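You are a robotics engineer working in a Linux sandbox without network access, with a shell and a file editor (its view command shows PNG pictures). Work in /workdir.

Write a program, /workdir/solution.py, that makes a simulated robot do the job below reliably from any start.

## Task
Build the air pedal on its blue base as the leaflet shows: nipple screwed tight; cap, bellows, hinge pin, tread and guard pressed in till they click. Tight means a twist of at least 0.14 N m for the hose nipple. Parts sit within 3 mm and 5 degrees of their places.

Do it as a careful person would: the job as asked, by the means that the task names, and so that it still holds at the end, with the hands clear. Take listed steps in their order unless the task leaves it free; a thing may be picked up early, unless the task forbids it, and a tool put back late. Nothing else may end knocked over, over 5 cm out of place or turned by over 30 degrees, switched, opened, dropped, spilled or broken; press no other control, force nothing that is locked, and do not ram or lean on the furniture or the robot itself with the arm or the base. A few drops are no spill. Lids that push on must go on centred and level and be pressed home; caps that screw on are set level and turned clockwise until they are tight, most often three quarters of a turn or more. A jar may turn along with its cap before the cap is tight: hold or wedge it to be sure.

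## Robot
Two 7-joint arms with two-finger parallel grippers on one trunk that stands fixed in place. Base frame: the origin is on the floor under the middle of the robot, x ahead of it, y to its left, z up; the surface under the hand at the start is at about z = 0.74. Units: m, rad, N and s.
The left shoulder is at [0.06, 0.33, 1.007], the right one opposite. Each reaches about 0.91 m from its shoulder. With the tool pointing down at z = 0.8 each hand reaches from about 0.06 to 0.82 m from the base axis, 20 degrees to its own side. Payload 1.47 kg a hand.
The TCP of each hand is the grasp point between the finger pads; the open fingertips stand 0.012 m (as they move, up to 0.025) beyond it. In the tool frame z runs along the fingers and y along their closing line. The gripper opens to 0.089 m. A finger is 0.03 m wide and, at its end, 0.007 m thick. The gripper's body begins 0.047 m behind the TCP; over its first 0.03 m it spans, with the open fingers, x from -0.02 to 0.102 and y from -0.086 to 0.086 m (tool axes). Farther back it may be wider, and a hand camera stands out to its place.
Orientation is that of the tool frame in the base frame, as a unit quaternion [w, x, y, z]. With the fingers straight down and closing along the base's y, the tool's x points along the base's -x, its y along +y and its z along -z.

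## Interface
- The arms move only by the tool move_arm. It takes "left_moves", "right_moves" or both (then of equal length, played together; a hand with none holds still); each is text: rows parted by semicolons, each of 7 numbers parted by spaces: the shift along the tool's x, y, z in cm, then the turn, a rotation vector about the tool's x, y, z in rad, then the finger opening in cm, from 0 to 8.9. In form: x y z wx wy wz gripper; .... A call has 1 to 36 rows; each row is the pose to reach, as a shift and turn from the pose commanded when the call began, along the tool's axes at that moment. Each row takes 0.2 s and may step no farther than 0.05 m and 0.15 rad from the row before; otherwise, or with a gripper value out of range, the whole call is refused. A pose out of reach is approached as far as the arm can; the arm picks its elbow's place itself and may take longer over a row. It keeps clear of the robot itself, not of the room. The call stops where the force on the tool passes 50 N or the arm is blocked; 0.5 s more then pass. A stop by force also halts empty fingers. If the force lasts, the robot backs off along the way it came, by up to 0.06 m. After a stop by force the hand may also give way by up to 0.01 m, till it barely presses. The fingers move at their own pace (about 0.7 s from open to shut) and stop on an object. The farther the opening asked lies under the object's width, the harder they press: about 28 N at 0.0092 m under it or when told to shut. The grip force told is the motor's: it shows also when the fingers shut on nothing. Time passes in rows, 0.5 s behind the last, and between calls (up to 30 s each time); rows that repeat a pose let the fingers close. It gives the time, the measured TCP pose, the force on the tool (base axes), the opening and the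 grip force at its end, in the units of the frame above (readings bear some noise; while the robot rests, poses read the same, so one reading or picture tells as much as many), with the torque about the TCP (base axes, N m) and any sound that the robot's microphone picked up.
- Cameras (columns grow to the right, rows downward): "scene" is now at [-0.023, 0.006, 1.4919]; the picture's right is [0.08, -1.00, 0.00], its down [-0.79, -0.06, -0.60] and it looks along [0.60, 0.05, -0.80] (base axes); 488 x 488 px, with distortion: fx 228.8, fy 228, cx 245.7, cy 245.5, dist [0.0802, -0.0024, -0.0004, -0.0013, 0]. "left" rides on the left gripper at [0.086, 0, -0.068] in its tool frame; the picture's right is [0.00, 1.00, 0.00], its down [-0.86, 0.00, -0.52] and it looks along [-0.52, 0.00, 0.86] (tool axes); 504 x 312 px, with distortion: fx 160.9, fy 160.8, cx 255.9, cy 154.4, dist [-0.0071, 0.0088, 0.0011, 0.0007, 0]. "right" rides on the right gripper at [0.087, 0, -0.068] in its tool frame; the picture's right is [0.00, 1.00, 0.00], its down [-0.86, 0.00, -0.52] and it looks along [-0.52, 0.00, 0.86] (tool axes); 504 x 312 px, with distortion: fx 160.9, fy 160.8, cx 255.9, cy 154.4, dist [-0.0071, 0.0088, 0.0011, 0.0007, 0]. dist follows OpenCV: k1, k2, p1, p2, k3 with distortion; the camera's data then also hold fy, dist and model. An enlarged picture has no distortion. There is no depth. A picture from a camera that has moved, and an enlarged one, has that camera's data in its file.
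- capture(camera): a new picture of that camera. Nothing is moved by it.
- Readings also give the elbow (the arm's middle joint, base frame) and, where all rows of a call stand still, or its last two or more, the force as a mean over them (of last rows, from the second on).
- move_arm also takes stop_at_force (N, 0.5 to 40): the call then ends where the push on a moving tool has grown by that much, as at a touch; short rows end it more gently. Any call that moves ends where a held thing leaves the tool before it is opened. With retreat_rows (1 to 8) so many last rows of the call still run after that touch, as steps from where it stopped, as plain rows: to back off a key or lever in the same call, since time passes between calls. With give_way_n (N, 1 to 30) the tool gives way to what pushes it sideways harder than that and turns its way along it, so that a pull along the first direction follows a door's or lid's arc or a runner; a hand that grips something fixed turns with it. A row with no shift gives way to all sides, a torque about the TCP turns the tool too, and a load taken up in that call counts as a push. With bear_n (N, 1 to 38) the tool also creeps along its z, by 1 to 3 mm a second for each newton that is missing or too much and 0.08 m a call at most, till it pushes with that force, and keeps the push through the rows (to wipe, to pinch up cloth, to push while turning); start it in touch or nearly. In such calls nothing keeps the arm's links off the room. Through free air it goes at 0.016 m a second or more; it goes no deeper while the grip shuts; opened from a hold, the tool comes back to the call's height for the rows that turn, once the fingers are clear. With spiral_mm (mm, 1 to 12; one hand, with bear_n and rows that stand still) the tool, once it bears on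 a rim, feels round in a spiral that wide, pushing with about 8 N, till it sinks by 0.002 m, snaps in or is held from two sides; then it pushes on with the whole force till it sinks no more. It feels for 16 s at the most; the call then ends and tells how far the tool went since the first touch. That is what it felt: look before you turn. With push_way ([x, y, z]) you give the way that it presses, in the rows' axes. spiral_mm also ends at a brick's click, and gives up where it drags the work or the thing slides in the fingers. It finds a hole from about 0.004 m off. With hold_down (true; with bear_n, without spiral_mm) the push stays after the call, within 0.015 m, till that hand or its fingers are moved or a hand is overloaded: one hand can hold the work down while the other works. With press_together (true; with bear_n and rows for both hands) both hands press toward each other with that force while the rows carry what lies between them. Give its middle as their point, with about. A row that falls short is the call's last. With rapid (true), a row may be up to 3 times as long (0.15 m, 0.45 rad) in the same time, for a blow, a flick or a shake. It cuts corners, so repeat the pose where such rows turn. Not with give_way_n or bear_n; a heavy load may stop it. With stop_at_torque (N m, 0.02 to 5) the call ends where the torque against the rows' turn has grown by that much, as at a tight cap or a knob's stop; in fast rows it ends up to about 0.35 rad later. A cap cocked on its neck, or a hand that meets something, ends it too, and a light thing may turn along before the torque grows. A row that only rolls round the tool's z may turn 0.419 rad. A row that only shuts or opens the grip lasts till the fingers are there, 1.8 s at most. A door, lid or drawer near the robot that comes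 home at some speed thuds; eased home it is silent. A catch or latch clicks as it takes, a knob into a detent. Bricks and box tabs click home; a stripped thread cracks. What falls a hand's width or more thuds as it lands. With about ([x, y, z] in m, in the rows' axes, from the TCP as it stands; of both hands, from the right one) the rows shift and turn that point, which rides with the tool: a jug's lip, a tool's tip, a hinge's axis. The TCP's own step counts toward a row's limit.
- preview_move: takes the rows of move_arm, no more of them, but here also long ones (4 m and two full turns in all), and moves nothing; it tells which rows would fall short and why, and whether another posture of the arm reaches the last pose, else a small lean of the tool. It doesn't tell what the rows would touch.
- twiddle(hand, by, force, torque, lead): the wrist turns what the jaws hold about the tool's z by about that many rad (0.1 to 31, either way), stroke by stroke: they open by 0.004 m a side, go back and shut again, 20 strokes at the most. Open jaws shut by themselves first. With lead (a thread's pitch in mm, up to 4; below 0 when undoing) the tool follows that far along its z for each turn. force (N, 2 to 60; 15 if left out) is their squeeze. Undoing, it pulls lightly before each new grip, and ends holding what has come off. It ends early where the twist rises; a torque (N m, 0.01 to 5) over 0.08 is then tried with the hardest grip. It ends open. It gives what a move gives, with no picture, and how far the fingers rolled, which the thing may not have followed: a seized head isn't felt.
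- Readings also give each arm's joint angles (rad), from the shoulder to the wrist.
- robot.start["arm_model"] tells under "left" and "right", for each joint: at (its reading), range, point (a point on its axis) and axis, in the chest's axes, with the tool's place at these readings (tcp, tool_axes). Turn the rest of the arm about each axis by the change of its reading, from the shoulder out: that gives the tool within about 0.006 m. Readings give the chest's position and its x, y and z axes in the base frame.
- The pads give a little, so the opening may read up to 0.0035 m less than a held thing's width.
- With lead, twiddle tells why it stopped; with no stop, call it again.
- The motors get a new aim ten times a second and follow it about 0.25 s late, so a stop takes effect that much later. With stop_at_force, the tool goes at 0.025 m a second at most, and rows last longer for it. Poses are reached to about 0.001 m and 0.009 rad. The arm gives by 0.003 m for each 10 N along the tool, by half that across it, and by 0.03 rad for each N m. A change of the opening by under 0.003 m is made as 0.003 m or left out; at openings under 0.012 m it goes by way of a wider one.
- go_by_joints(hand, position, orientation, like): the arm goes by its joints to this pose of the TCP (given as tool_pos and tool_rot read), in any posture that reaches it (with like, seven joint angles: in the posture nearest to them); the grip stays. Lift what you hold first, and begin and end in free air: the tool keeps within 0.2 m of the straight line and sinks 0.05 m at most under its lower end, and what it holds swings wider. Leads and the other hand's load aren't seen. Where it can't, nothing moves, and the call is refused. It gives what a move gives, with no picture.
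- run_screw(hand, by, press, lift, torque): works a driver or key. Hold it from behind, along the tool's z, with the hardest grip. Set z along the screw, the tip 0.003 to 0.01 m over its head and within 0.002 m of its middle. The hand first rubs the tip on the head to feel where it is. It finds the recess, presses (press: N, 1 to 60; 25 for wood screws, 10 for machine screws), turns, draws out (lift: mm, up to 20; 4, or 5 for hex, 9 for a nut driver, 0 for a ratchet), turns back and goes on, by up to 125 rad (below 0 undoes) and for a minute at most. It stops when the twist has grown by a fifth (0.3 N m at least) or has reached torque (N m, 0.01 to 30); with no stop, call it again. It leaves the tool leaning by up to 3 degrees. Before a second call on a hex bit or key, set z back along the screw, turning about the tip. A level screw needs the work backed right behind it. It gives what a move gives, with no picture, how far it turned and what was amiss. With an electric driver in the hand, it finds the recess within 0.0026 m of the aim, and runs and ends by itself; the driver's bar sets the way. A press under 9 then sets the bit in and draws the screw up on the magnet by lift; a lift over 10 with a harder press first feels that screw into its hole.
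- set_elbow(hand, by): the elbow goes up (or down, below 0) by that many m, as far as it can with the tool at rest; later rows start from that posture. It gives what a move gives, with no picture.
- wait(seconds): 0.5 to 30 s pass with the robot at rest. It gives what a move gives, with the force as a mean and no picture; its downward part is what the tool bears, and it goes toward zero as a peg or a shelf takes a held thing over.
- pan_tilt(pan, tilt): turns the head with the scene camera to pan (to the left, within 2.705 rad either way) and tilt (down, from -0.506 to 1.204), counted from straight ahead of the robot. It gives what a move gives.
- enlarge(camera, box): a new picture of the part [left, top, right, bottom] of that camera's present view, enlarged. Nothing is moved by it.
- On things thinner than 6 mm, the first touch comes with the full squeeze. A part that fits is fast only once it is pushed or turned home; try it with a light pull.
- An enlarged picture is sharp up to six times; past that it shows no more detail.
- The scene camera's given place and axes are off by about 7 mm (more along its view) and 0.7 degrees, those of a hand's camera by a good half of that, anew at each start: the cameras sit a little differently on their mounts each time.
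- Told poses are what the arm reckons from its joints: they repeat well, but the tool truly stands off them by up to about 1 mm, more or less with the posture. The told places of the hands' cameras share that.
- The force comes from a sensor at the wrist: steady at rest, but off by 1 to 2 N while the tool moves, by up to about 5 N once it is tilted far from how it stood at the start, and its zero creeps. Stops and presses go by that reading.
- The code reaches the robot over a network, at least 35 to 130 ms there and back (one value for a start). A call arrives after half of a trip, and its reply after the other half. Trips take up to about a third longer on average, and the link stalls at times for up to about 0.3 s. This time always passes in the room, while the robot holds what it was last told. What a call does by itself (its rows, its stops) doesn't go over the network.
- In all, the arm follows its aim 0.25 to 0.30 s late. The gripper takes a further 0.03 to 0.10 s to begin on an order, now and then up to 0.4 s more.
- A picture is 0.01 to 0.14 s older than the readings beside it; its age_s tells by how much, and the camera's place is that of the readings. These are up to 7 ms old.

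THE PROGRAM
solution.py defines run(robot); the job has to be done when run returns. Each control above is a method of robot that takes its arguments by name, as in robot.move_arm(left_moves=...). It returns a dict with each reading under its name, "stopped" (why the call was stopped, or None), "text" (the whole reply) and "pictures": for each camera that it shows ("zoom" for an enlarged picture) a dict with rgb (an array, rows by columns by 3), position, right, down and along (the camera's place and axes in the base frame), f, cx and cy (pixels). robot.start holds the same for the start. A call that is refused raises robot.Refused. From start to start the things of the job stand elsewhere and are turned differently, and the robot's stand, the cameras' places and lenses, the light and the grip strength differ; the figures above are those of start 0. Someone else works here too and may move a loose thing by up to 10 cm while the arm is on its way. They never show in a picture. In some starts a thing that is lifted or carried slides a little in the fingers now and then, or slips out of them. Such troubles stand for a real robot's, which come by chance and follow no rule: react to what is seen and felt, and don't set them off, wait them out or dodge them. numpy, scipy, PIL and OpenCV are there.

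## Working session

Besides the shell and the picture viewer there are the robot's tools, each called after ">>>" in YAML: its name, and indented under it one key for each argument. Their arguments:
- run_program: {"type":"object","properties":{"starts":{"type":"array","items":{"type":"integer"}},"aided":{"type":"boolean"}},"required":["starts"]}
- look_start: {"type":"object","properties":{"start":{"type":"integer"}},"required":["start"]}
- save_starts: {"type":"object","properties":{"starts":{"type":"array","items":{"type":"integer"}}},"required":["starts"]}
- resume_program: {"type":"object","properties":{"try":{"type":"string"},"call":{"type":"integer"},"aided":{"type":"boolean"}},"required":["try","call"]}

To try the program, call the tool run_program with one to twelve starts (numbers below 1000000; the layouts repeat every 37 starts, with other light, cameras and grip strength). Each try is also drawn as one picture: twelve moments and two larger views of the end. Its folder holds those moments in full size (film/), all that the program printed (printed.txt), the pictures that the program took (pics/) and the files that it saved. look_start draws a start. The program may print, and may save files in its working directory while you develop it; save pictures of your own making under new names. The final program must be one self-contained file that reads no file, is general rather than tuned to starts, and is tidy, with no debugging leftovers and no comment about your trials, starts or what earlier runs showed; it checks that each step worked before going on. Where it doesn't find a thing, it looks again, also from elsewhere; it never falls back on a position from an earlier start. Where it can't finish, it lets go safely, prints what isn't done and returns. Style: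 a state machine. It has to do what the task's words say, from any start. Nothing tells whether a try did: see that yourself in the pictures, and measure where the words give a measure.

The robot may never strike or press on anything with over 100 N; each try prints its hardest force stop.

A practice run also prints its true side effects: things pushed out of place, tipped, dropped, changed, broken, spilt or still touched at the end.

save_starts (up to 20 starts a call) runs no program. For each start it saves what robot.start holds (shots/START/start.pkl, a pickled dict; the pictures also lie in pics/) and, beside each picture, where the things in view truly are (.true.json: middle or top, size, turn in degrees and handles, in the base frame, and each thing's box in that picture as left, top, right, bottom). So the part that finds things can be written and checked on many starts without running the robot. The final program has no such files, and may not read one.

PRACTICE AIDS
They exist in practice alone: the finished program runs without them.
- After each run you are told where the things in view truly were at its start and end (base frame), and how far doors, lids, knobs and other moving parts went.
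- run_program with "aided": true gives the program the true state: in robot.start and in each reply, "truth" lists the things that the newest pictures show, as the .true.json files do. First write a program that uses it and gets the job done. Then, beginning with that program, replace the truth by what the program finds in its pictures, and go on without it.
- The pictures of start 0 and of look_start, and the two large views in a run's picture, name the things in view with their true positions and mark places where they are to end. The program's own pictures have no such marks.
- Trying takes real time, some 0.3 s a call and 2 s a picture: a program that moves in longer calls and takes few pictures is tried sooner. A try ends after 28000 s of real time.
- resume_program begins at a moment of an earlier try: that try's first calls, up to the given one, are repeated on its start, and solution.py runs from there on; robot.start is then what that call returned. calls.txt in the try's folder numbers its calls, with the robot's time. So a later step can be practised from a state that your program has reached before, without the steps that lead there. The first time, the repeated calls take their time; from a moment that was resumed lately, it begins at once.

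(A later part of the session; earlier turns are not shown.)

>>> run_program:
  starts: [1,2,3,5,10,12,16,21,30,33,36,8]

```text
start 1: the program ran to its end; ended at 807 s after 592 calls; force stops 0; side effects: none; picture: runs/034_start1/film.png
truly, at the start (base frame, m): return spring middle [0.543, -0.085, 0.748], turned -112.0 degrees; return spring middle [0.753, 0.052, 0.755], turned -57.0 degrees; pedal treadle middle [0.69, 0.241, 0.753], turned 165.0 degrees; hose nipple middle [0.472, -0.138, 0.752], turned 104.0 degrees; dust cap middle [0.662, -0.303, 0.747], turned -131.0 degrees; air bellows middle [0.431, -0.031, 0.755], turned 11.0 degrees; hinge pin middle [0.586, -0.12, 0.757], turned -98.0 degrees; ribbed tread middle [0.526, 0.307, 0.752], turned -19.0 degrees; toe guard middle [0.71, 0.373, 0.765], turned -175.0 degrees; tread rest middle [0.49, 0.25, 0.748], turned -96.0 degrees; pedal parts board middle [0.609, -0.142, 0.75], turned -113.0 degrees; pedal base middle [0.594, 0.05, 0.763], turned -90.0 degrees; shaft cap middle [0.532, 0.514, 0.756], turned -90.0 degrees; belt pulley middle [0.403, 0.555, 0.749], turned -90.0 degrees; motor armature middle [0.66, 0.53, 0.854], turned -90.0 degrees
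truly, at the end (base frame, m): return spring middle [0.608, 0.037, 0.766], turned 100.0 degrees; return spring middle [0.607, 0.062, 0.766], turned 10.0 degrees; pedal treadle middle [0.571, 0.05, 0.772], turned -90.0 degrees; hose nipple middle [0.673, 0.05, 0.772], turned -135.0 degrees; dust cap middle [0.673, 0.05, 0.785], turned -152.0 degrees; air bellows middle [0.565, 0.05, 0.766], turned -40.0 degrees; hinge pin middle [0.586, -0.12, 0.757], turned -98.0 degrees; ribbed tread middle [0.526, 0.307, 0.752], turned -19.0 degrees; toe guard middle [0.71, 0.373, 0.765], turned -175.0 degrees; belt pulley middle [0.403, 0.555, 0.749], turned -90.0 degrees; carbon brush middle [0.47, 0.591, 0.756], turned -95.0 degrees; shaft cap middle [0.532, 0.514, 0.756], turned -90.0 degrees; green spade terminal middle [0.509, -0.536, 0.743], turned -180.0 degrees; cooling fan middle [0.405, 0.65, 0.746], turned -90.0 degrees; shaft collar middle [0.532, 0.568, 0.756], turned -90.0 degrees; bearing board middle [0.5, 0.595, 0.75], turned -90.0 degrees
fitted: the nipple
fitted: the cap
TAKE: the fingers have missed the bellows
TAKE: the bellows has slipped out
SEAT: the bellows does not go in
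SEAT: the bellows does not go in
fitted: the bellows
fitted: the spring
fitted: the spring
fitted: the treadle
TAKE: no hand can take the pin
TAKE: no hand can take the pin
TAKE: no hand can take the pin
TAKE: no hand can take the pin
TAKE: no hand can take the pin
TAKE: no hand can take the pin
TAKE: no hand can take the pin
TAKE: no hand can take the pin
TAKE: no hand can take the pin
TAKE: no hand can take the pin
TAKE: no hand can take the pin
Not done: pin, tread, guard

start 2: the program ran to its end; ended at 253 s after 171 calls; force stops 0; side effects: none; picture: runs/034_start2/film.png
truly, at the start (base frame, m): return spring middle [0.54, -0.325, 0.755], turned -31.0 degrees; return spring middle [0.567, -0.153, 0.755], turned 53.0 degrees; pedal treadle middle [0.718, 0.07, 0.753], turned -93.0 degrees; hose nipple middle [0.642, -0.25, 0.752], turned -172.0 degrees; dust cap middle [0.672, -0.387, 0.747], turned 13.0 degrees; air bellows middle [0.524, 0.0, 0.755], turned 77.0 degrees; hinge pin middle [0.735, -0.201, 0.757], turned -73.0 degrees; ribbed tread middle [0.493, 0.144, 0.753], turned 71.0 degrees; toe guard middle [0.84, 0.204, 0.765], turned 44.0 degrees; tread rest middle [0.565, 0.136, 0.748], turned -78.0 degrees; pedal base middle [0.694, -0.05, 0.763], turned -90.0 degrees
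truly, at the end (base frame, m): return spring middle [0.54, -0.325, 0.755], turned -31.0 degrees; return spring middle [0.567, -0.153, 0.755], turned 53.0 degrees; pedal treadle middle [0.718, 0.07, 0.753], turned -93.0 degrees; hose nipple middle [0.773, -0.047, 0.772], turned -133.0 degrees; dust cap middle [0.511, 0.269, 0.748], turned 0.0 degrees; air bellows middle [0.524, 0.0, 0.755], turned 77.0 degrees; hinge pin middle [0.735, -0.201, 0.757], turned -73.0 degrees; ribbed tread middle [0.493, 0.144, 0.753], turned 71.0 degrees; toe guard middle [0.84, 0.204, 0.765], turned 44.0 degrees; belt pulley middle [0.503, 0.455, 0.749], turned -90.0 degrees; cooling fan middle [0.505, 0.55, 0.746], turned -90.0 degrees; carbon brush middle [0.57, 0.491, 0.756], turned -95.0 degrees; carbon brush middle [0.57, 0.564, 0.756], turned -85.0 degrees; bearing board middle [0.6, 0.495, 0.75], turned -90.0 degrees; shaft collar middle [0.632, 0.468, 0.756], turned -90.0 degrees; ball bearing middle [0.632, 0.522, 0.759], turned -90.0 degrees
fitted: the nipple
SEAT: the right arm refused: it found no way there; nothing moved
SURVEY: the right arm refused: it found no way there; nothing moved
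SURVEY: the right arm refused: it found no way there; nothing moved
SURVEY: the right arm refused: it found no way there; nothing moved
SURVEY: the right arm refused: it found no way there; nothing moved
SURVEY: the right arm refused: it found no way there; nothing moved
SURVEY: the right arm refused: it found no way there; nothing moved
SURVEY: the right arm refused: it found no way there; nothing moved
SURVEY: the right arm refused: it found no way there; nothing moved
SURVEY: the right arm refused: it found no way there; nothing moved
SURVEY: the right arm refused: it found no way there; nothing moved
Not done: cap, bellows, spring, spring, treadle, pin, tread, guard

start 3: the program ran to its end; ended at 501 s after 340 calls; force stops 0; side effects: none; picture: runs/034_start3/film.png
truly, at the start (base frame, m): return spring middle [0.537, -0.259, 0.755], turned -122.0 degrees; return spring middle [0.575, -0.147, 0.755], turned 3.0 degrees; pedal treadle middle [0.726, 0.262, 0.753], turned -48.0 degrees; hose nipple middle [0.788, -0.101, 0.752], turned -88.0 degrees; dust cap middle [0.463, -0.07, 0.747], turned 89.0 degrees; air bellows middle [0.58, -0.009, 0.755], turned 5.0 degrees; hinge pin middle [0.651, -0.126, 0.757], turned -71.0 degrees; ribbed tread middle [0.602, 0.231, 0.746], turned 166.0 degrees; toe guard middle [0.769, 0.434, 0.765], turned 101.0 degrees; tread rest middle [0.59, 0.335, 0.748], turned -90.0 degrees; motor armature middle [0.71, 0.58, 0.854], turned -90.0 degrees; shaft cap middle [0.582, 0.564, 0.756], turned -90.0 degrees; pedal base middle [0.644, 0.1, 0.763], turned -90.0 degrees; pedal parts board middle [0.683, -0.132, 0.75], turned -82.0 degrees; shaft collar middle [0.582, 0.618, 0.756], turned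 -90.0 degrees; belt pulley middle [0.453, 0.605, 0.749], turned -90.0 degrees
truly, at the end (base frame, m): return spring middle [0.537, -0.259, 0.755], turned -122.0 degrees; return spring middle [0.575, -0.147, 0.755], turned 3.0 degrees; pedal treadle middle [0.726, 0.262, 0.753], turned -48.0 degrees; hose nipple middle [0.723, 0.101, 0.772], turned 34.0 degrees; dust cap middle [0.723, 0.101, 0.785], turned -112.0 degrees; air bellows middle [0.58, -0.009, 0.755], turned 5.0 degrees; hinge pin middle [0.651, -0.126, 0.757], turned -71.0 degrees; ribbed tread middle [0.602, 0.231, 0.746], turned 166.0 degrees; toe guard middle [0.769, 0.434, 0.765], turned 101.0 degrees; belt pulley middle [0.453, 0.605, 0.749], turned -90.0 degrees; green spade terminal middle [0.559, -0.486, 0.743], turned -180.0 degrees; carbon brush middle [0.52, 0.641, 0.756], turned -95.0 degrees; shaft cap middle [0.582, 0.564, 0.756], turned -90.0 degrees; cooling fan middle [0.455, 0.7, 0.746], turned -90.0 degrees; black spade terminal middle [0.599, -0.486, 0.743], turned -180.0 degrees; bearing board middle [0.55, 0.645, 0.75], turned -90.0 degrees
TAKE: the nipple is not where it was
FASTEN: the fingers have missed the knurl
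FASTEN: the fingers have missed the knurl
CONFIRM: the nipple does not sit in its place
fitted: the nipple
fitted: the cap
TAKE: no hand can take the bellows
TAKE: no hand can take the bellows
TAKE: no hand can take the bellows
TAKE: no hand can take the bellows
TAKE: no hand can take the bellows
TAKE: no hand can take the bellows
TAKE: no hand can take the bellows
TAKE: no hand can take the bellows
TAKE: no hand can take the bellows
TAKE: no hand can take the bellows
TAKE: no hand can take the bellows
Not done: bellows, spring, spring, treadle, pin, tread, guard

start 5: the program ran to its end; ended at 622 s after 465 calls; force stops 0; side effects: none; picture: runs/034_start5/film.png
truly, at the start (base frame, m): return spring middle [0.53, -0.162, 0.755], turned -134.0 degrees; return spring middle [0.741, -0.068, 0.755], turned 122.0 degrees; pedal treadle middle [0.609, 0.095, 0.753], turned -83.0 degrees; hose nipple middle [0.632, -0.413, 0.752], turned -144.0 degrees; dust cap middle [0.443, -0.182, 0.747], turned -74.0 degrees; air bellows middle [0.437, -0.094, 0.755], turned 148.0 degrees; hinge pin middle [0.594, -0.287, 0.757], turned -69.0 degrees; ribbed tread middle [0.422, 0.119, 0.746], turned -176.0 degrees; toe guard middle [0.689, 0.242, 0.765], turned -151.0 degrees; pedal parts board middle [0.626, -0.292, 0.75], turned -80.0 degrees; tread rest middle [0.54, 0.185, 0.748], turned -90.0 degrees; bench motor cord middle [0.751, -0.459, 0.753]; pedal base middle [0.594, -0.05, 0.763], turned -90.0 degrees; green motor wire middle [0.576, -0.559, 0.748]; black motor wire middle [0.598, -0.575, 0.75]; white motor wire middle [0.619, -0.59, 0.753]
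truly, at the end (base frame, m): return spring middle [0.608, -0.038, 0.766], turned -44.0 degrees; return spring middle [0.608, -0.064, 0.766], turned 77.0 degrees; pedal treadle middle [0.571, -0.05, 0.772], turned -91.0 degrees; hose nipple middle [0.673, -0.051, 0.772], turned 102.0 degrees; dust cap middle [0.673, -0.051, 0.785], turned 90.0 degrees; air bellows middle [0.565, -0.05, 0.766], turned 106.0 degrees; hinge pin middle [0.594, -0.287, 0.757], turned -69.0 degrees; ribbed tread middle [0.422, 0.119, 0.746], turned -176.0 degrees; toe guard middle [0.689, 0.242, 0.765], turned -151.0 degrees; belt pulley middle [0.403, 0.455, 0.749], turned -90.0 degrees; cooling fan middle [0.405, 0.55, 0.746], turned -90.0 degrees; carbon brush middle [0.47, 0.491, 0.756], turned -95.0 degrees; carbon brush middle [0.47, 0.564, 0.756], turned -85.0 degrees; bearing board middle [0.5, 0.495, 0.75], turned -90.0 degrees; shaft collar middle [0.532, 0.468, 0.756], turned -90.0 degrees; ball bearing middle [0.532, 0.522, 0.759], turned -90.0 degrees
TAKE: the nipple is not where it was
fitted: the nipple
fitted: the cap
TAKE: the fingers have missed the bellows
TAKE: the fingers have missed the bellows
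fitted: the bellows
fitted: the spring
fitted: the spring
fitted: the treadle
TAKE: no hand can take the pin
TAKE: no hand can take the pin
TAKE: no hand can take the pin
TAKE: no hand can take the pin
TAKE: no hand can take the pin
TAKE: no hand can take the pin
TAKE: no hand can take the pin
TAKE: no hand can take the pin
TAKE: no hand can take the pin
TAKE: no hand can take the pin
TAKE: no hand can take the pin
Not done: pin, tread, guard

start 10: the program ran to its end; ended at 649 s after 464 calls; force stops 0; side effects: none; picture: runs/034_start10/film.png
truly, at the start (base frame, m): return spring middle [0.477, -0.14, 0.755], turned -47.0 degrees; return spring middle [0.633, -0.326, 0.755], turned 95.0 degrees; pedal treadle middle [0.856, 0.223, 0.753], turned 101.0 degrees; hose nipple middle [0.677, -0.253, 0.752], turned 80.0 degrees; dust cap middle [0.543, -0.301, 0.747], turned -173.0 degrees; air bellows middle [0.709, 0.088, 0.755], turned 127.0 degrees; hinge pin middle [0.729, -0.269, 0.757], turned -81.0 degrees; ribbed tread middle [0.636, 0.191, 0.753], turned -157.0 degrees; toe guard middle [0.458, 0.01, 0.765], turned -163.0 degrees; pedal parts board middle [0.758, -0.281, 0.75], turned -92.0 degrees; tread rest middle [0.57, 0.208, 0.748], turned -113.0 degrees; pedal base middle [0.694, -0.05, 0.763], turned -90.0 degrees; green motor wire middle [0.676, -0.559, 0.748]; black motor wire middle [0.698, -0.575, 0.75]; green spade terminal middle [0.609, -0.636, 0.743], turned -180.0 degrees
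truly, at the end (base frame, m): return spring middle [0.477, -0.14, 0.755], turned -47.0 degrees; return spring middle [0.633, -0.326, 0.755], turned 95.0 degrees; pedal treadle middle [0.856, 0.223, 0.753], turned 101.0 degrees; hose nipple middle [0.773, -0.048, 0.772], turned 97.0 degrees; dust cap middle [0.773, -0.048, 0.785], turned -152.0 degrees; air bellows middle [0.705, 0.103, 0.755], turned 130.0 degrees; hinge pin middle [0.729, -0.269, 0.757], turned -81.0 degrees; ribbed tread middle [0.636, 0.191, 0.753], turned -157.0 degrees; toe guard middle [0.458, 0.01, 0.765], turned -163.0 degrees; belt pulley middle [0.503, 0.455, 0.749], turned -90.0 degrees; cooling fan middle [0.505, 0.55, 0.746], turned -90.0 degrees; carbon brush middle [0.57, 0.491, 0.756], turned -95.0 degrees; carbon brush middle [0.57, 0.564, 0.756], turned -85.0 degrees; bearing board middle [0.6, 0.495, 0.75], turned -90.0 degrees; shaft collar middle [0.632, 0.468, 0.756], turned -90.0 degrees; ball bearing middle [0.632, 0.522, 0.759], turned -90.0 degrees
FASTEN: the fingers have missed the knurl
FASTEN: the fingers have missed the knurl
CONFIRM: the nipple does not sit in its place
TAKE: the fingers met something short of the nipple
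TAKE: the fingers met something short of the nipple
TAKE: the fingers met something short of the nipple
TAKE: the fingers met something short of the nipple
fitted: the nipple
fitted: the cap
TAKE: no hand can take the bellows
TAKE: no hand can take the bellows
TAKE: no hand can take the bellows
TAKE: no hand can take the bellows
TAKE: no hand can take the bellows
TAKE: no hand can take the bellows
TAKE: no hand can take the bellows
TAKE: no hand can take the bellows
TAKE: no hand can take the bellows
TAKE: no hand can take the bellows
TAKE: no hand can take the bellows
Not done: bellows, spring, spring, treadle, pin, tread, guard

start 12: the program ran to its end; ended at 368 s after 252 calls; force stops 0; side effects: none; picture: runs/034_start12/film.png
truly, at the start (base frame, m): return spring middle [0.464, -0.318, 0.755], turned -120.0 degrees; return spring middle [0.522, -0.213, 0.755], turned 57.0 degrees; pedal treadle middle [0.706, 0.124, 0.753], turned -108.0 degrees; hose nipple middle [0.746, -0.201, 0.752], turned 148.0 degrees; dust cap middle [0.729, -0.097, 0.747], turned 113.0 degrees; air bellows middle [0.412, 0.005, 0.755], turned 150.0 degrees; hinge pin middle [0.644, -0.231, 0.757], turned -78.0 degrees; ribbed tread middle [0.512, 0.216, 0.759], turned -156.0 degrees; toe guard middle [0.733, 0.254, 0.765], turned -100.0 degrees; tread rest middle [0.547, 0.221, 0.748], turned -74.0 degrees; pedal base middle [0.644, 0.0, 0.763], turned -90.0 degrees; pedal parts board middle [0.674, -0.243, 0.75], turned -92.0 degrees; shaft cap middle [0.582, 0.464, 0.756], turned -90.0 degrees; belt pulley middle [0.453, 0.505, 0.749], turned -90.0 degrees
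truly, at the end (base frame, m): return spring middle [0.464, -0.318, 0.755], turned -120.0 degrees; return spring middle [0.522, -0.213, 0.755], turned 57.0 degrees; pedal treadle middle [0.706, 0.124, 0.753], turned -108.0 degrees; hose nipple middle [0.427, -0.223, 0.752], turned 28.0 degrees; air bellows middle [0.412, 0.005, 0.755], turned 150.0 degrees; hinge pin middle [0.644, -0.231, 0.757], turned 24.0 degrees; ribbed tread middle [0.512, 0.216, 0.759], turned -156.0 degrees; toe guard middle [0.733, 0.254, 0.765], turned -100.0 degrees; belt pulley middle [0.453, 0.505, 0.749], turned -90.0 degrees; cooling fan middle [0.455, 0.6, 0.746], turned -90.0 degrees; carbon brush middle [0.52, 0.541, 0.756], turned -95.0 degrees; carbon brush middle [0.52, 0.614, 0.756], turned -85.0 degrees; bearing board middle [0.55, 0.545, 0.75], turned -90.0 degrees; shaft cap middle [0.582, 0.464, 0.756], turned -90.0 degrees; shaft collar middle [0.582, 0.518, 0.756], turned -90.0 degrees; green spade terminal middle [0.559, -0.586, 0.743], turned -180.0 degrees
TAKE: the fingers have missed the nipple
TAKE: the fingers have missed the nipple
TAKE: the fingers have missed the nipple
TAKE: the fingers have missed the nipple
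TAKE: the fingers have missed the nipple
TAKE: the fingers have missed the nipple
TAKE: the fingers have missed the nipple
TAKE: the fingers have missed the nipple
TAKE: the fingers have missed the nipple
TAKE: the fingers have missed the nipple
TAKE: the fingers have missed the nipple
Not done: nipple, cap, bellows, spring, spring, treadle, pin, tread, guard

start 16: the program ran to its end; ended at 419 s after 253 calls; force stops 0; side effects: none; picture: runs/034_start16/film.png
truly, at the start (base frame, m): return spring middle [0.567, -0.138, 0.755], turned -32.0 degrees; return spring middle [0.704, 0.159, 0.755], turned 21.0 degrees; pedal treadle middle [0.467, 0.159, 0.753], turned 32.0 degrees; hose nipple middle [0.773, -0.179, 0.752], turned -130.0 degrees; dust cap middle [0.782, 0.024, 0.747], turned -150.0 degrees; air bellows middle [0.785, 0.11, 0.755], turned 89.0 degrees; hinge pin middle [0.66, -0.151, 0.757], turned -67.0 degrees; ribbed tread middle [0.718, 0.359, 0.746], turned -71.0 degrees; toe guard middle [0.75, 0.242, 0.765], turned 82.0 degrees; tread rest middle [0.59, 0.285, 0.748], turned -90.0 degrees; pedal parts board middle [0.692, -0.155, 0.75], turned -78.0 degrees; pedal base middle [0.644, 0.05, 0.763], turned -90.0 degrees
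truly, at the end (base frame, m): return spring middle [0.567, -0.138, 0.755], turned -32.0 degrees; return spring middle [0.704, 0.159, 0.755], turned 21.0 degrees; pedal treadle middle [0.467, 0.159, 0.753], turned 32.0 degrees; hose nipple middle [0.761, -0.194, 0.752], turned 112.0 degrees; dust cap middle [0.782, 0.024, 0.747], turned -150.0 degrees; air bellows middle [0.785, 0.11, 0.755], turned 89.0 degrees; hinge pin middle [0.658, -0.15, 0.757], turned 88.0 degrees; ribbed tread middle [0.718, 0.359, 0.746], turned -71.0 degrees; toe guard middle [0.75, 0.242, 0.765], turned 82.0 degrees; belt pulley middle [0.453, 0.555, 0.749], turned -90.0 degrees; carbon brush middle [0.52, 0.591, 0.756], turned -95.0 degrees; cooling fan middle [0.455, 0.65, 0.746], turned -90.0 degrees; green spade terminal middle [0.559, -0.536, 0.743], turned -180.0 degrees; shaft cap middle [0.582, 0.514, 0.756], turned -90.0 degrees; bearing board middle [0.55, 0.595, 0.75], turned -90.0 degrees; shaft collar middle [0.582, 0.568, 0.756], turned -90.0 degrees
TAKE: the fingers have missed the nipple
TAKE: the fingers have missed the nipple
TAKE: the fingers have missed the nipple
TAKE: the fingers have missed the nipple
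TAKE: the fingers have missed the nipple
TAKE: the fingers have missed the nipple
TAKE: the fingers have missed the nipple
TAKE: the fingers have missed the nipple
TAKE: the fingers have missed the nipple
TAKE: the fingers have missed the nipple
TAKE: the fingers have missed the nipple
Not done: nipple, cap, bellows, spring, spring, treadle, pin, tread, guard

start 21: the program ran to its end; ended at 1892 s after 1569 calls; force stops 0; side effects: none; picture: runs/034_start21/film.png
truly, at the start (base frame, m): return spring middle [0.609, -0.197, 0.755], turned 58.0 degrees; return spring middle [0.537, -0.463, 0.755], turned -176.0 degrees; pedal treadle middle [0.635, 0.035, 0.753], turned -85.0 degrees; hose nipple middle [0.487, -0.402, 0.752], turned -12.0 degrees; dust cap middle [0.662, -0.465, 0.747], turned 22.0 degrees; air bellows middle [0.406, 0.063, 0.755], turned -153.0 degrees; hinge pin middle [0.59, -0.306, 0.757], turned -70.0 degrees; ribbed tread middle [0.801, 0.064, 0.746], turned 135.0 degrees; toe guard middle [0.658, 0.194, 0.788], turned -58.0 degrees; pedal parts board middle [0.621, -0.312, 0.75], turned -80.0 degrees; pedal base middle [0.594, -0.1, 0.763], turned -90.0 degrees; tread rest middle [0.54, 0.135, 0.748], turned -90.0 degrees; leaflet middle [0.841, -0.224, 0.873], turned -89.0 degrees
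truly, at the end (base frame, m): return spring middle [0.609, -0.085, 0.766], turned 82.0 degrees; return spring middle [0.609, -0.11, 0.766], turned -66.0 degrees; pedal treadle middle [0.572, -0.096, 0.772], turned -92.0 degrees; hose nipple middle [0.673, -0.1, 0.772], turned 64.0 degrees; dust cap middle [0.673, -0.1, 0.785], turned -68.0 degrees; air bellows middle [0.566, -0.096, 0.766], turned -108.0 degrees; hinge pin middle [0.52, -0.101, 0.772], turned -2.0 degrees; ribbed tread middle [0.792, 0.068, 0.746], turned 131.0 degrees; toe guard middle [0.658, 0.194, 0.788], turned -58.0 degrees; cooling fan middle [0.405, 0.5, 0.746], turned -90.0 degrees; belt pulley middle [0.403, 0.405, 0.749], turned -90.0 degrees; carbon brush middle [0.47, 0.441, 0.756], turned -95.0 degrees; carbon brush middle [0.47, 0.514, 0.756], turned -85.0 degrees; bearing board middle [0.5, 0.445, 0.75], turned -90.0 degrees; ball bearing middle [0.532, 0.472, 0.759], turned -90.0 degrees; ball bearing middle [0.532, 0.526, 0.759], turned -90.0 degrees
TAKE: the nipple has been moved
fitted: the nipple
fitted: the cap
SEAT: the bellows does not go in
SEAT: the bellows does not go in
fitted: the bellows
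fitted: the spring
fitted: the spring
fitted: the treadle
TAKE: no hand can take the pin
SEAT: the pin does not go in
SEAT: the pin does not go in
SEAT: the pin does not go in
SEAT: the pin does not go in
fitted: the pin
TAKE: the fingers have missed the tread
TAKE: the fingers have missed the tread
TAKE: the fingers have missed the tread
TAKE: the fingers have missed the tread
TAKE: the fingers have missed the tread
TAKE: the fingers have missed the tread
TAKE: the fingers have missed the tread
TAKE: the fingers have missed the tread
TAKE: the fingers have missed the tread
TAKE: the fingers have missed the tread
TAKE: the fingers have missed the tread
Not done: tread, guard

start 30: the program ran to its end; ended at 701 s after 542 calls; force stops 0; side effects: none; picture: runs/034_start30/film.png
truly, at the start (base frame, m): return spring middle [0.704, 0.039, 0.755], turned 176.0 degrees; return spring middle [0.562, -0.33, 0.755], turned -141.0 degrees; pedal treadle middle [0.721, 0.096, 0.753], turned -94.0 degrees; hose nipple middle [0.577, -0.276, 0.752], turned -32.0 degrees; dust cap middle [0.515, -0.336, 0.747], turned -114.0 degrees; air bellows middle [0.523, 0.057, 0.755], turned -70.0 degrees; hinge pin middle [0.684, -0.24, 0.757], turned -48.0 degrees; ribbed tread middle [0.792, -0.003, 0.746], turned -180.0 degrees; toe guard middle [0.764, 0.215, 0.765], turned -10.0 degrees; tread rest middle [0.59, 0.185, 0.748], turned -90.0 degrees; shaft cap middle [0.582, 0.414, 0.756], turned -90.0 degrees; motor armature middle [0.71, 0.43, 0.854], turned -90.0 degrees; belt pulley middle [0.453, 0.455, 0.749], turned -90.0 degrees; shaft collar middle [0.582, 0.468, 0.756], turned -90.0 degrees; carbon brush middle [0.52, 0.491, 0.756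], turned -95.0 degrees; bearing board middle [0.55, 0.495, 0.75], turned -90.0 degrees
truly, at the end (base frame, m): return spring middle [0.659, -0.063, 0.766], turned -162.0 degrees; return spring middle [0.659, -0.036, 0.766], turned -95.0 degrees; pedal treadle middle [0.621, -0.05, 0.772], turned -90.0 degrees; hose nipple middle [0.723, -0.05, 0.772], turned -4.0 degrees; dust cap middle [0.723, -0.05, 0.785], turned 109.0 degrees; air bellows middle [0.615, -0.05, 0.766], turned -162.0 degrees; hinge pin middle [0.684, -0.24, 0.757], turned -48.0 degrees; ribbed tread middle [0.798, -0.095, 0.746], turned -179.0 degrees; toe guard middle [0.764, 0.215, 0.765], turned -10.0 degrees; belt pulley middle [0.453, 0.455, 0.749], turned -90.0 degrees; cooling fan middle [0.455, 0.55, 0.746], turned -90.0 degrees; carbon brush middle [0.52, 0.491, 0.756], turned -95.0 degrees; carbon brush middle [0.52, 0.564, 0.756], turned -85.0 degrees; bearing board middle [0.55, 0.495, 0.75], turned -90.0 degrees; shaft collar middle [0.582, 0.468, 0.756], turned -90.0 degrees; ball bearing middle [0.582, 0.522, 0.759], turned -90.0 degrees
fitted: the nipple
SEAT: the left arm refused: it found no way there; nothing moved
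fitted: the cap
SEAT: the bellows does not go in
SEAT: the bellows does not go in
fitted: the bellows
fitted: the spring
fitted: the spring
fitted: the treadle
TAKE: no hand can take the pin
TAKE: no hand can take the pin
TAKE: no hand can take the pin
TAKE: no hand can take the pin
TAKE: no hand can take the pin
TAKE: no hand can take the pin
TAKE: no hand can take the pin
TAKE: no hand can take the pin
TAKE: no hand can take the pin
TAKE: no hand can take the pin
TAKE: no hand can take the pin
Not done: pin, tread, guard

start 33: the program ran to its end; ended at 274 s after 166 calls; force stops 0; side effects: none; picture: runs/034_start33/film.png
truly, at the start (base frame, m): return spring middle [0.784, -0.266, 0.755], turned -158.0 degrees; return spring middle [0.728, 0.119, 0.755], turned -149.0 degrees; pedal treadle middle [0.667, 0.189, 0.753], turned 97.0 degrees; hose nipple middle [0.681, -0.142, 0.761], turned 151.0 degrees; dust cap middle [0.404, -0.065, 0.747], turned -54.0 degrees; air bellows middle [0.413, 0.063, 0.755], turned 22.0 degrees; hinge pin middle [0.613, -0.125, 0.757], turned -87.0 degrees; ribbed tread middle [0.381, 0.251, 0.746], turned 170.0 degrees; toe guard middle [0.682, 0.335, 0.765], turned 133.0 degrees; tread rest middle [0.54, 0.285, 0.748], turned -90.0 degrees; pedal base middle [0.594, 0.05, 0.763], turned -90.0 degrees; pedal parts board middle [0.645, -0.129, 0.75], turned -76.0 degrees; shaft cap middle [0.532, 0.514, 0.756], turned -90.0 degrees
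truly, at the end (base frame, m): return spring middle [0.784, -0.266, 0.755], turned -158.0 degrees; return spring middle [0.728, 0.119, 0.755], turned -149.0 degrees; pedal treadle middle [0.667, 0.189, 0.753], turned 97.0 degrees; hose nipple middle [0.589, 0.195, 0.754], turned -149.0 degrees; dust cap middle [0.404, -0.065, 0.747], turned -54.0 degrees; air bellows middle [0.413, 0.063, 0.755], turned 22.0 degrees; hinge pin middle [0.613, -0.125, 0.757], turned -64.0 degrees; ribbed tread middle [0.381, 0.251, 0.746], turned 170.0 degrees; toe guard middle [0.682, 0.335, 0.765], turned 133.0 degrees; belt pulley middle [0.403, 0.555, 0.749], turned -90.0 degrees; carbon brush middle [0.47, 0.591, 0.756], turned -95.0 degrees; shaft cap middle [0.532, 0.514, 0.756], turned -90.0 degrees; green spade terminal middle [0.509, -0.536, 0.743], turned -180.0 degrees; cooling fan middle [0.405, 0.65, 0.746], turned -90.0 degrees; shaft collar middle [0.532, 0.568, 0.756], turned -90.0 degrees; bearing board middle [0.5, 0.595, 0.75], turned -90.0 degrees
PUT_DOWN: the right arm was stopped: stopped (right hand): the held thing left the tool; the commanded pose is now the measured one
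SEAT: the left arm was stopped: stopped (left hand): the held thing left the tool; the commanded pose is now the measured one
TAKE: the nipple is not where it was
TAKE: the nipple is not where it was
TAKE: the nipple is not where it was
TAKE: the nipple is not where it was
TAKE: the nipple is not where it was
TAKE: the nipple is not where it was
TAKE: the nipple is not where it was
TAKE: the nipple is not where it was
TAKE: the nipple is not where it was
Not done: nipple, cap, bellows, spring, spring, treadle, pin, tread, guard

start 36: the program ran to its end; ended at 2157 s after 2082 calls; force stops 0; side effects: none; picture: runs/034_start36/film.png
truly, at the start (base frame, m): return spring middle [0.749, -0.155, 0.755], turned 173.0 degrees; return spring middle [0.547, -0.061, 0.755], turned 37.0 degrees; pedal treadle middle [0.421, 0.169, 0.753], turned 28.0 degrees; hose nipple middle [0.725, -0.273, 0.752], turned -26.0 degrees; dust cap middle [0.511, -0.084, 0.747], turned 85.0 degrees; air bellows middle [0.714, 0.212, 0.755], turned 169.0 degrees; hinge pin middle [0.618, -0.202, 0.757], turned -77.0 degrees; ribbed tread middle [0.599, 0.251, 0.752], turned 49.0 degrees; toe guard middle [0.851, 0.293, 0.765], turned 54.0 degrees; pedal parts board middle [0.648, -0.212, 0.75], turned -87.0 degrees; pedal base middle [0.594, 0.05, 0.763], turned -90.0 degrees; tread rest middle [0.604, 0.196, 0.748], turned -67.0 degrees; green motor wire middle [0.576, -0.459, 0.748]; black motor wire middle [0.598, -0.475, 0.75]
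truly, at the end (base frame, m): return spring middle [0.608, 0.038, 0.766], turned 61.0 degrees; return spring middle [0.607, 0.063, 0.766], turned 128.0 degrees; pedal treadle middle [0.57, 0.051, 0.772], turned -90.0 degrees; hose nipple middle [0.672, 0.051, 0.772], turned 153.0 degrees; dust cap middle [0.672, 0.051, 0.785], turned -90.0 degrees; air bellows middle [0.564, 0.051, 0.766], turned 145.0 degrees; hinge pin middle [0.45, -0.215, 0.746], turned -90.0 degrees; ribbed tread middle [0.599, 0.251, 0.752], turned 49.0 degrees; toe guard middle [0.851, 0.293, 0.765], turned 54.0 degrees; belt pulley middle [0.403, 0.555, 0.749], turned -90.0 degrees; carbon brush middle [0.47, 0.591, 0.756], turned -95.0 degrees; shaft cap middle [0.532, 0.514, 0.756], turned -90.0 degrees; green spade terminal middle [0.509, -0.536, 0.743], turned -180.0 degrees; cooling fan middle [0.405, 0.65, 0.746], turned -90.0 degrees; shaft collar middle [0.532, 0.568, 0.756], turned -90.0 degrees; bearing board middle [0.5, 0.595, 0.75], turned -90.0 degrees
fitted: the nipple
fitted: the cap
fitted: the bellows
fitted: the spring
fitted: the spring
fitted: the treadle
SEAT: the pin does not go in
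SEAT: the pin does not go in
SEAT: the pin does not go in
SEAT: the pin does not go in
SEAT: the pin does not go in
SEAT: the pin does not go in
SEAT: the pin does not go in
SEAT: the pin does not go in
SEAT: the pin does not go in
SEAT: the pin does not go in
SEAT: the pin does not go in
Not done: pin, tread, guard

start 8: the program ran to its end; ended at 891 s after 619 calls; force stops 0; side effects: fp tread on the floor; picture: runs/034_start8/film.png
truly, at the start (base frame, m): return spring middle [0.829, -0.018, 0.755], turned 154.0 degrees; return spring middle [0.529, 0.089, 0.755], turned 163.0 degrees; pedal treadle middle [0.692, 0.158, 0.753], turned -87.0 degrees; hose nipple middle [0.609, -0.16, 0.752], turned -151.0 degrees; dust cap middle [0.825, -0.101, 0.747], turned -11.0 degrees; air bellows middle [0.469, 0.048, 0.755], turned 148.0 degrees; hinge pin middle [0.708, -0.163, 0.757], turned -76.0 degrees; ribbed tread middle [0.49, 0.167, 0.746], turned 21.0 degrees; toe guard middle [0.777, 0.293, 0.765], turned -111.0 degrees; tread rest middle [0.64, 0.285, 0.748], turned -90.0 degrees; pedal base middle [0.694, 0.05, 0.763], turned -90.0 degrees; shaft cap middle [0.632, 0.514, 0.756], turned -90.0 degrees; motor armature middle [0.76, 0.53, 0.854], turned -90.0 degrees; belt pulley middle [0.503, 0.555, 0.749], turned -90.0 degrees; shaft collar middle [0.632, 0.568, 0.756], turned -90.0 degrees; carbon brush middle [0.57, 0.591, 0.756], turned -95.0 degrees
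truly, at the end (base frame, m): return spring middle [0.707, 0.066, 0.766], turned 48.0 degrees; pedal treadle middle [0.67, 0.056, 0.772], turned -92.0 degrees; hose nipple middle [0.772, 0.051, 0.772], turned -116.0 degrees; dust cap middle [0.772, 0.051, 0.785], turned -117.0 degrees; air bellows middle [0.664, 0.055, 0.766], turned -58.0 degrees; hinge pin middle [0.619, 0.05, 0.772], turned 179.0 degrees; ribbed tread middle [-0.961, 0.618, 0.024], turned -111.0 degrees; toe guard middle [0.777, 0.293, 0.765], turned -111.0 degrees; belt pulley middle [0.503, 0.555, 0.749], turned -90.0 degrees; cooling fan middle [0.505, 0.65, 0.746], turned -90.0 degrees; carbon brush middle [0.57, 0.591, 0.756], turned -95.0 degrees; green spade terminal middle [0.609, -0.536, 0.743], turned -180.0 degrees; shaft cap middle [0.632, 0.514, 0.756], turned -90.0 degrees; bearing board middle [0.6, 0.595, 0.75], turned -90.0 degrees; carbon brush middle [0.57, 0.664, 0.756], turned -85.0 degrees; shaft collar middle [0.632, 0.568, 0.756], turned -90.0 degrees
fitted: the nipple
SEAT: the right arm refused: it found no way there; nothing moved
fitted: the cap
fitted: the bellows
fitted: the spring
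fitted: the spring
SEAT: the left arm was stopped: stopped (left hand): the held thing left the tool; the commanded pose is now the measured one
fitted: the treadle
fitted: the pin
SEAT: the tread does not go in
SURVEY: the left arm was stopped: stopped (left hand): the held thing left the tool; the commanded pose is now the measured one
TAKE: the tread is not where it was
TAKE: the tread is not where it was
TAKE: the tread is not where it was
TAKE: the tread is not where it was
TAKE: the tread is not where it was
TAKE: the tread is not where it was
TAKE: the tread is not where it was
TAKE: the tread is not where it was
TAKE: the tread is not where it was
Not done: tread, guard
```

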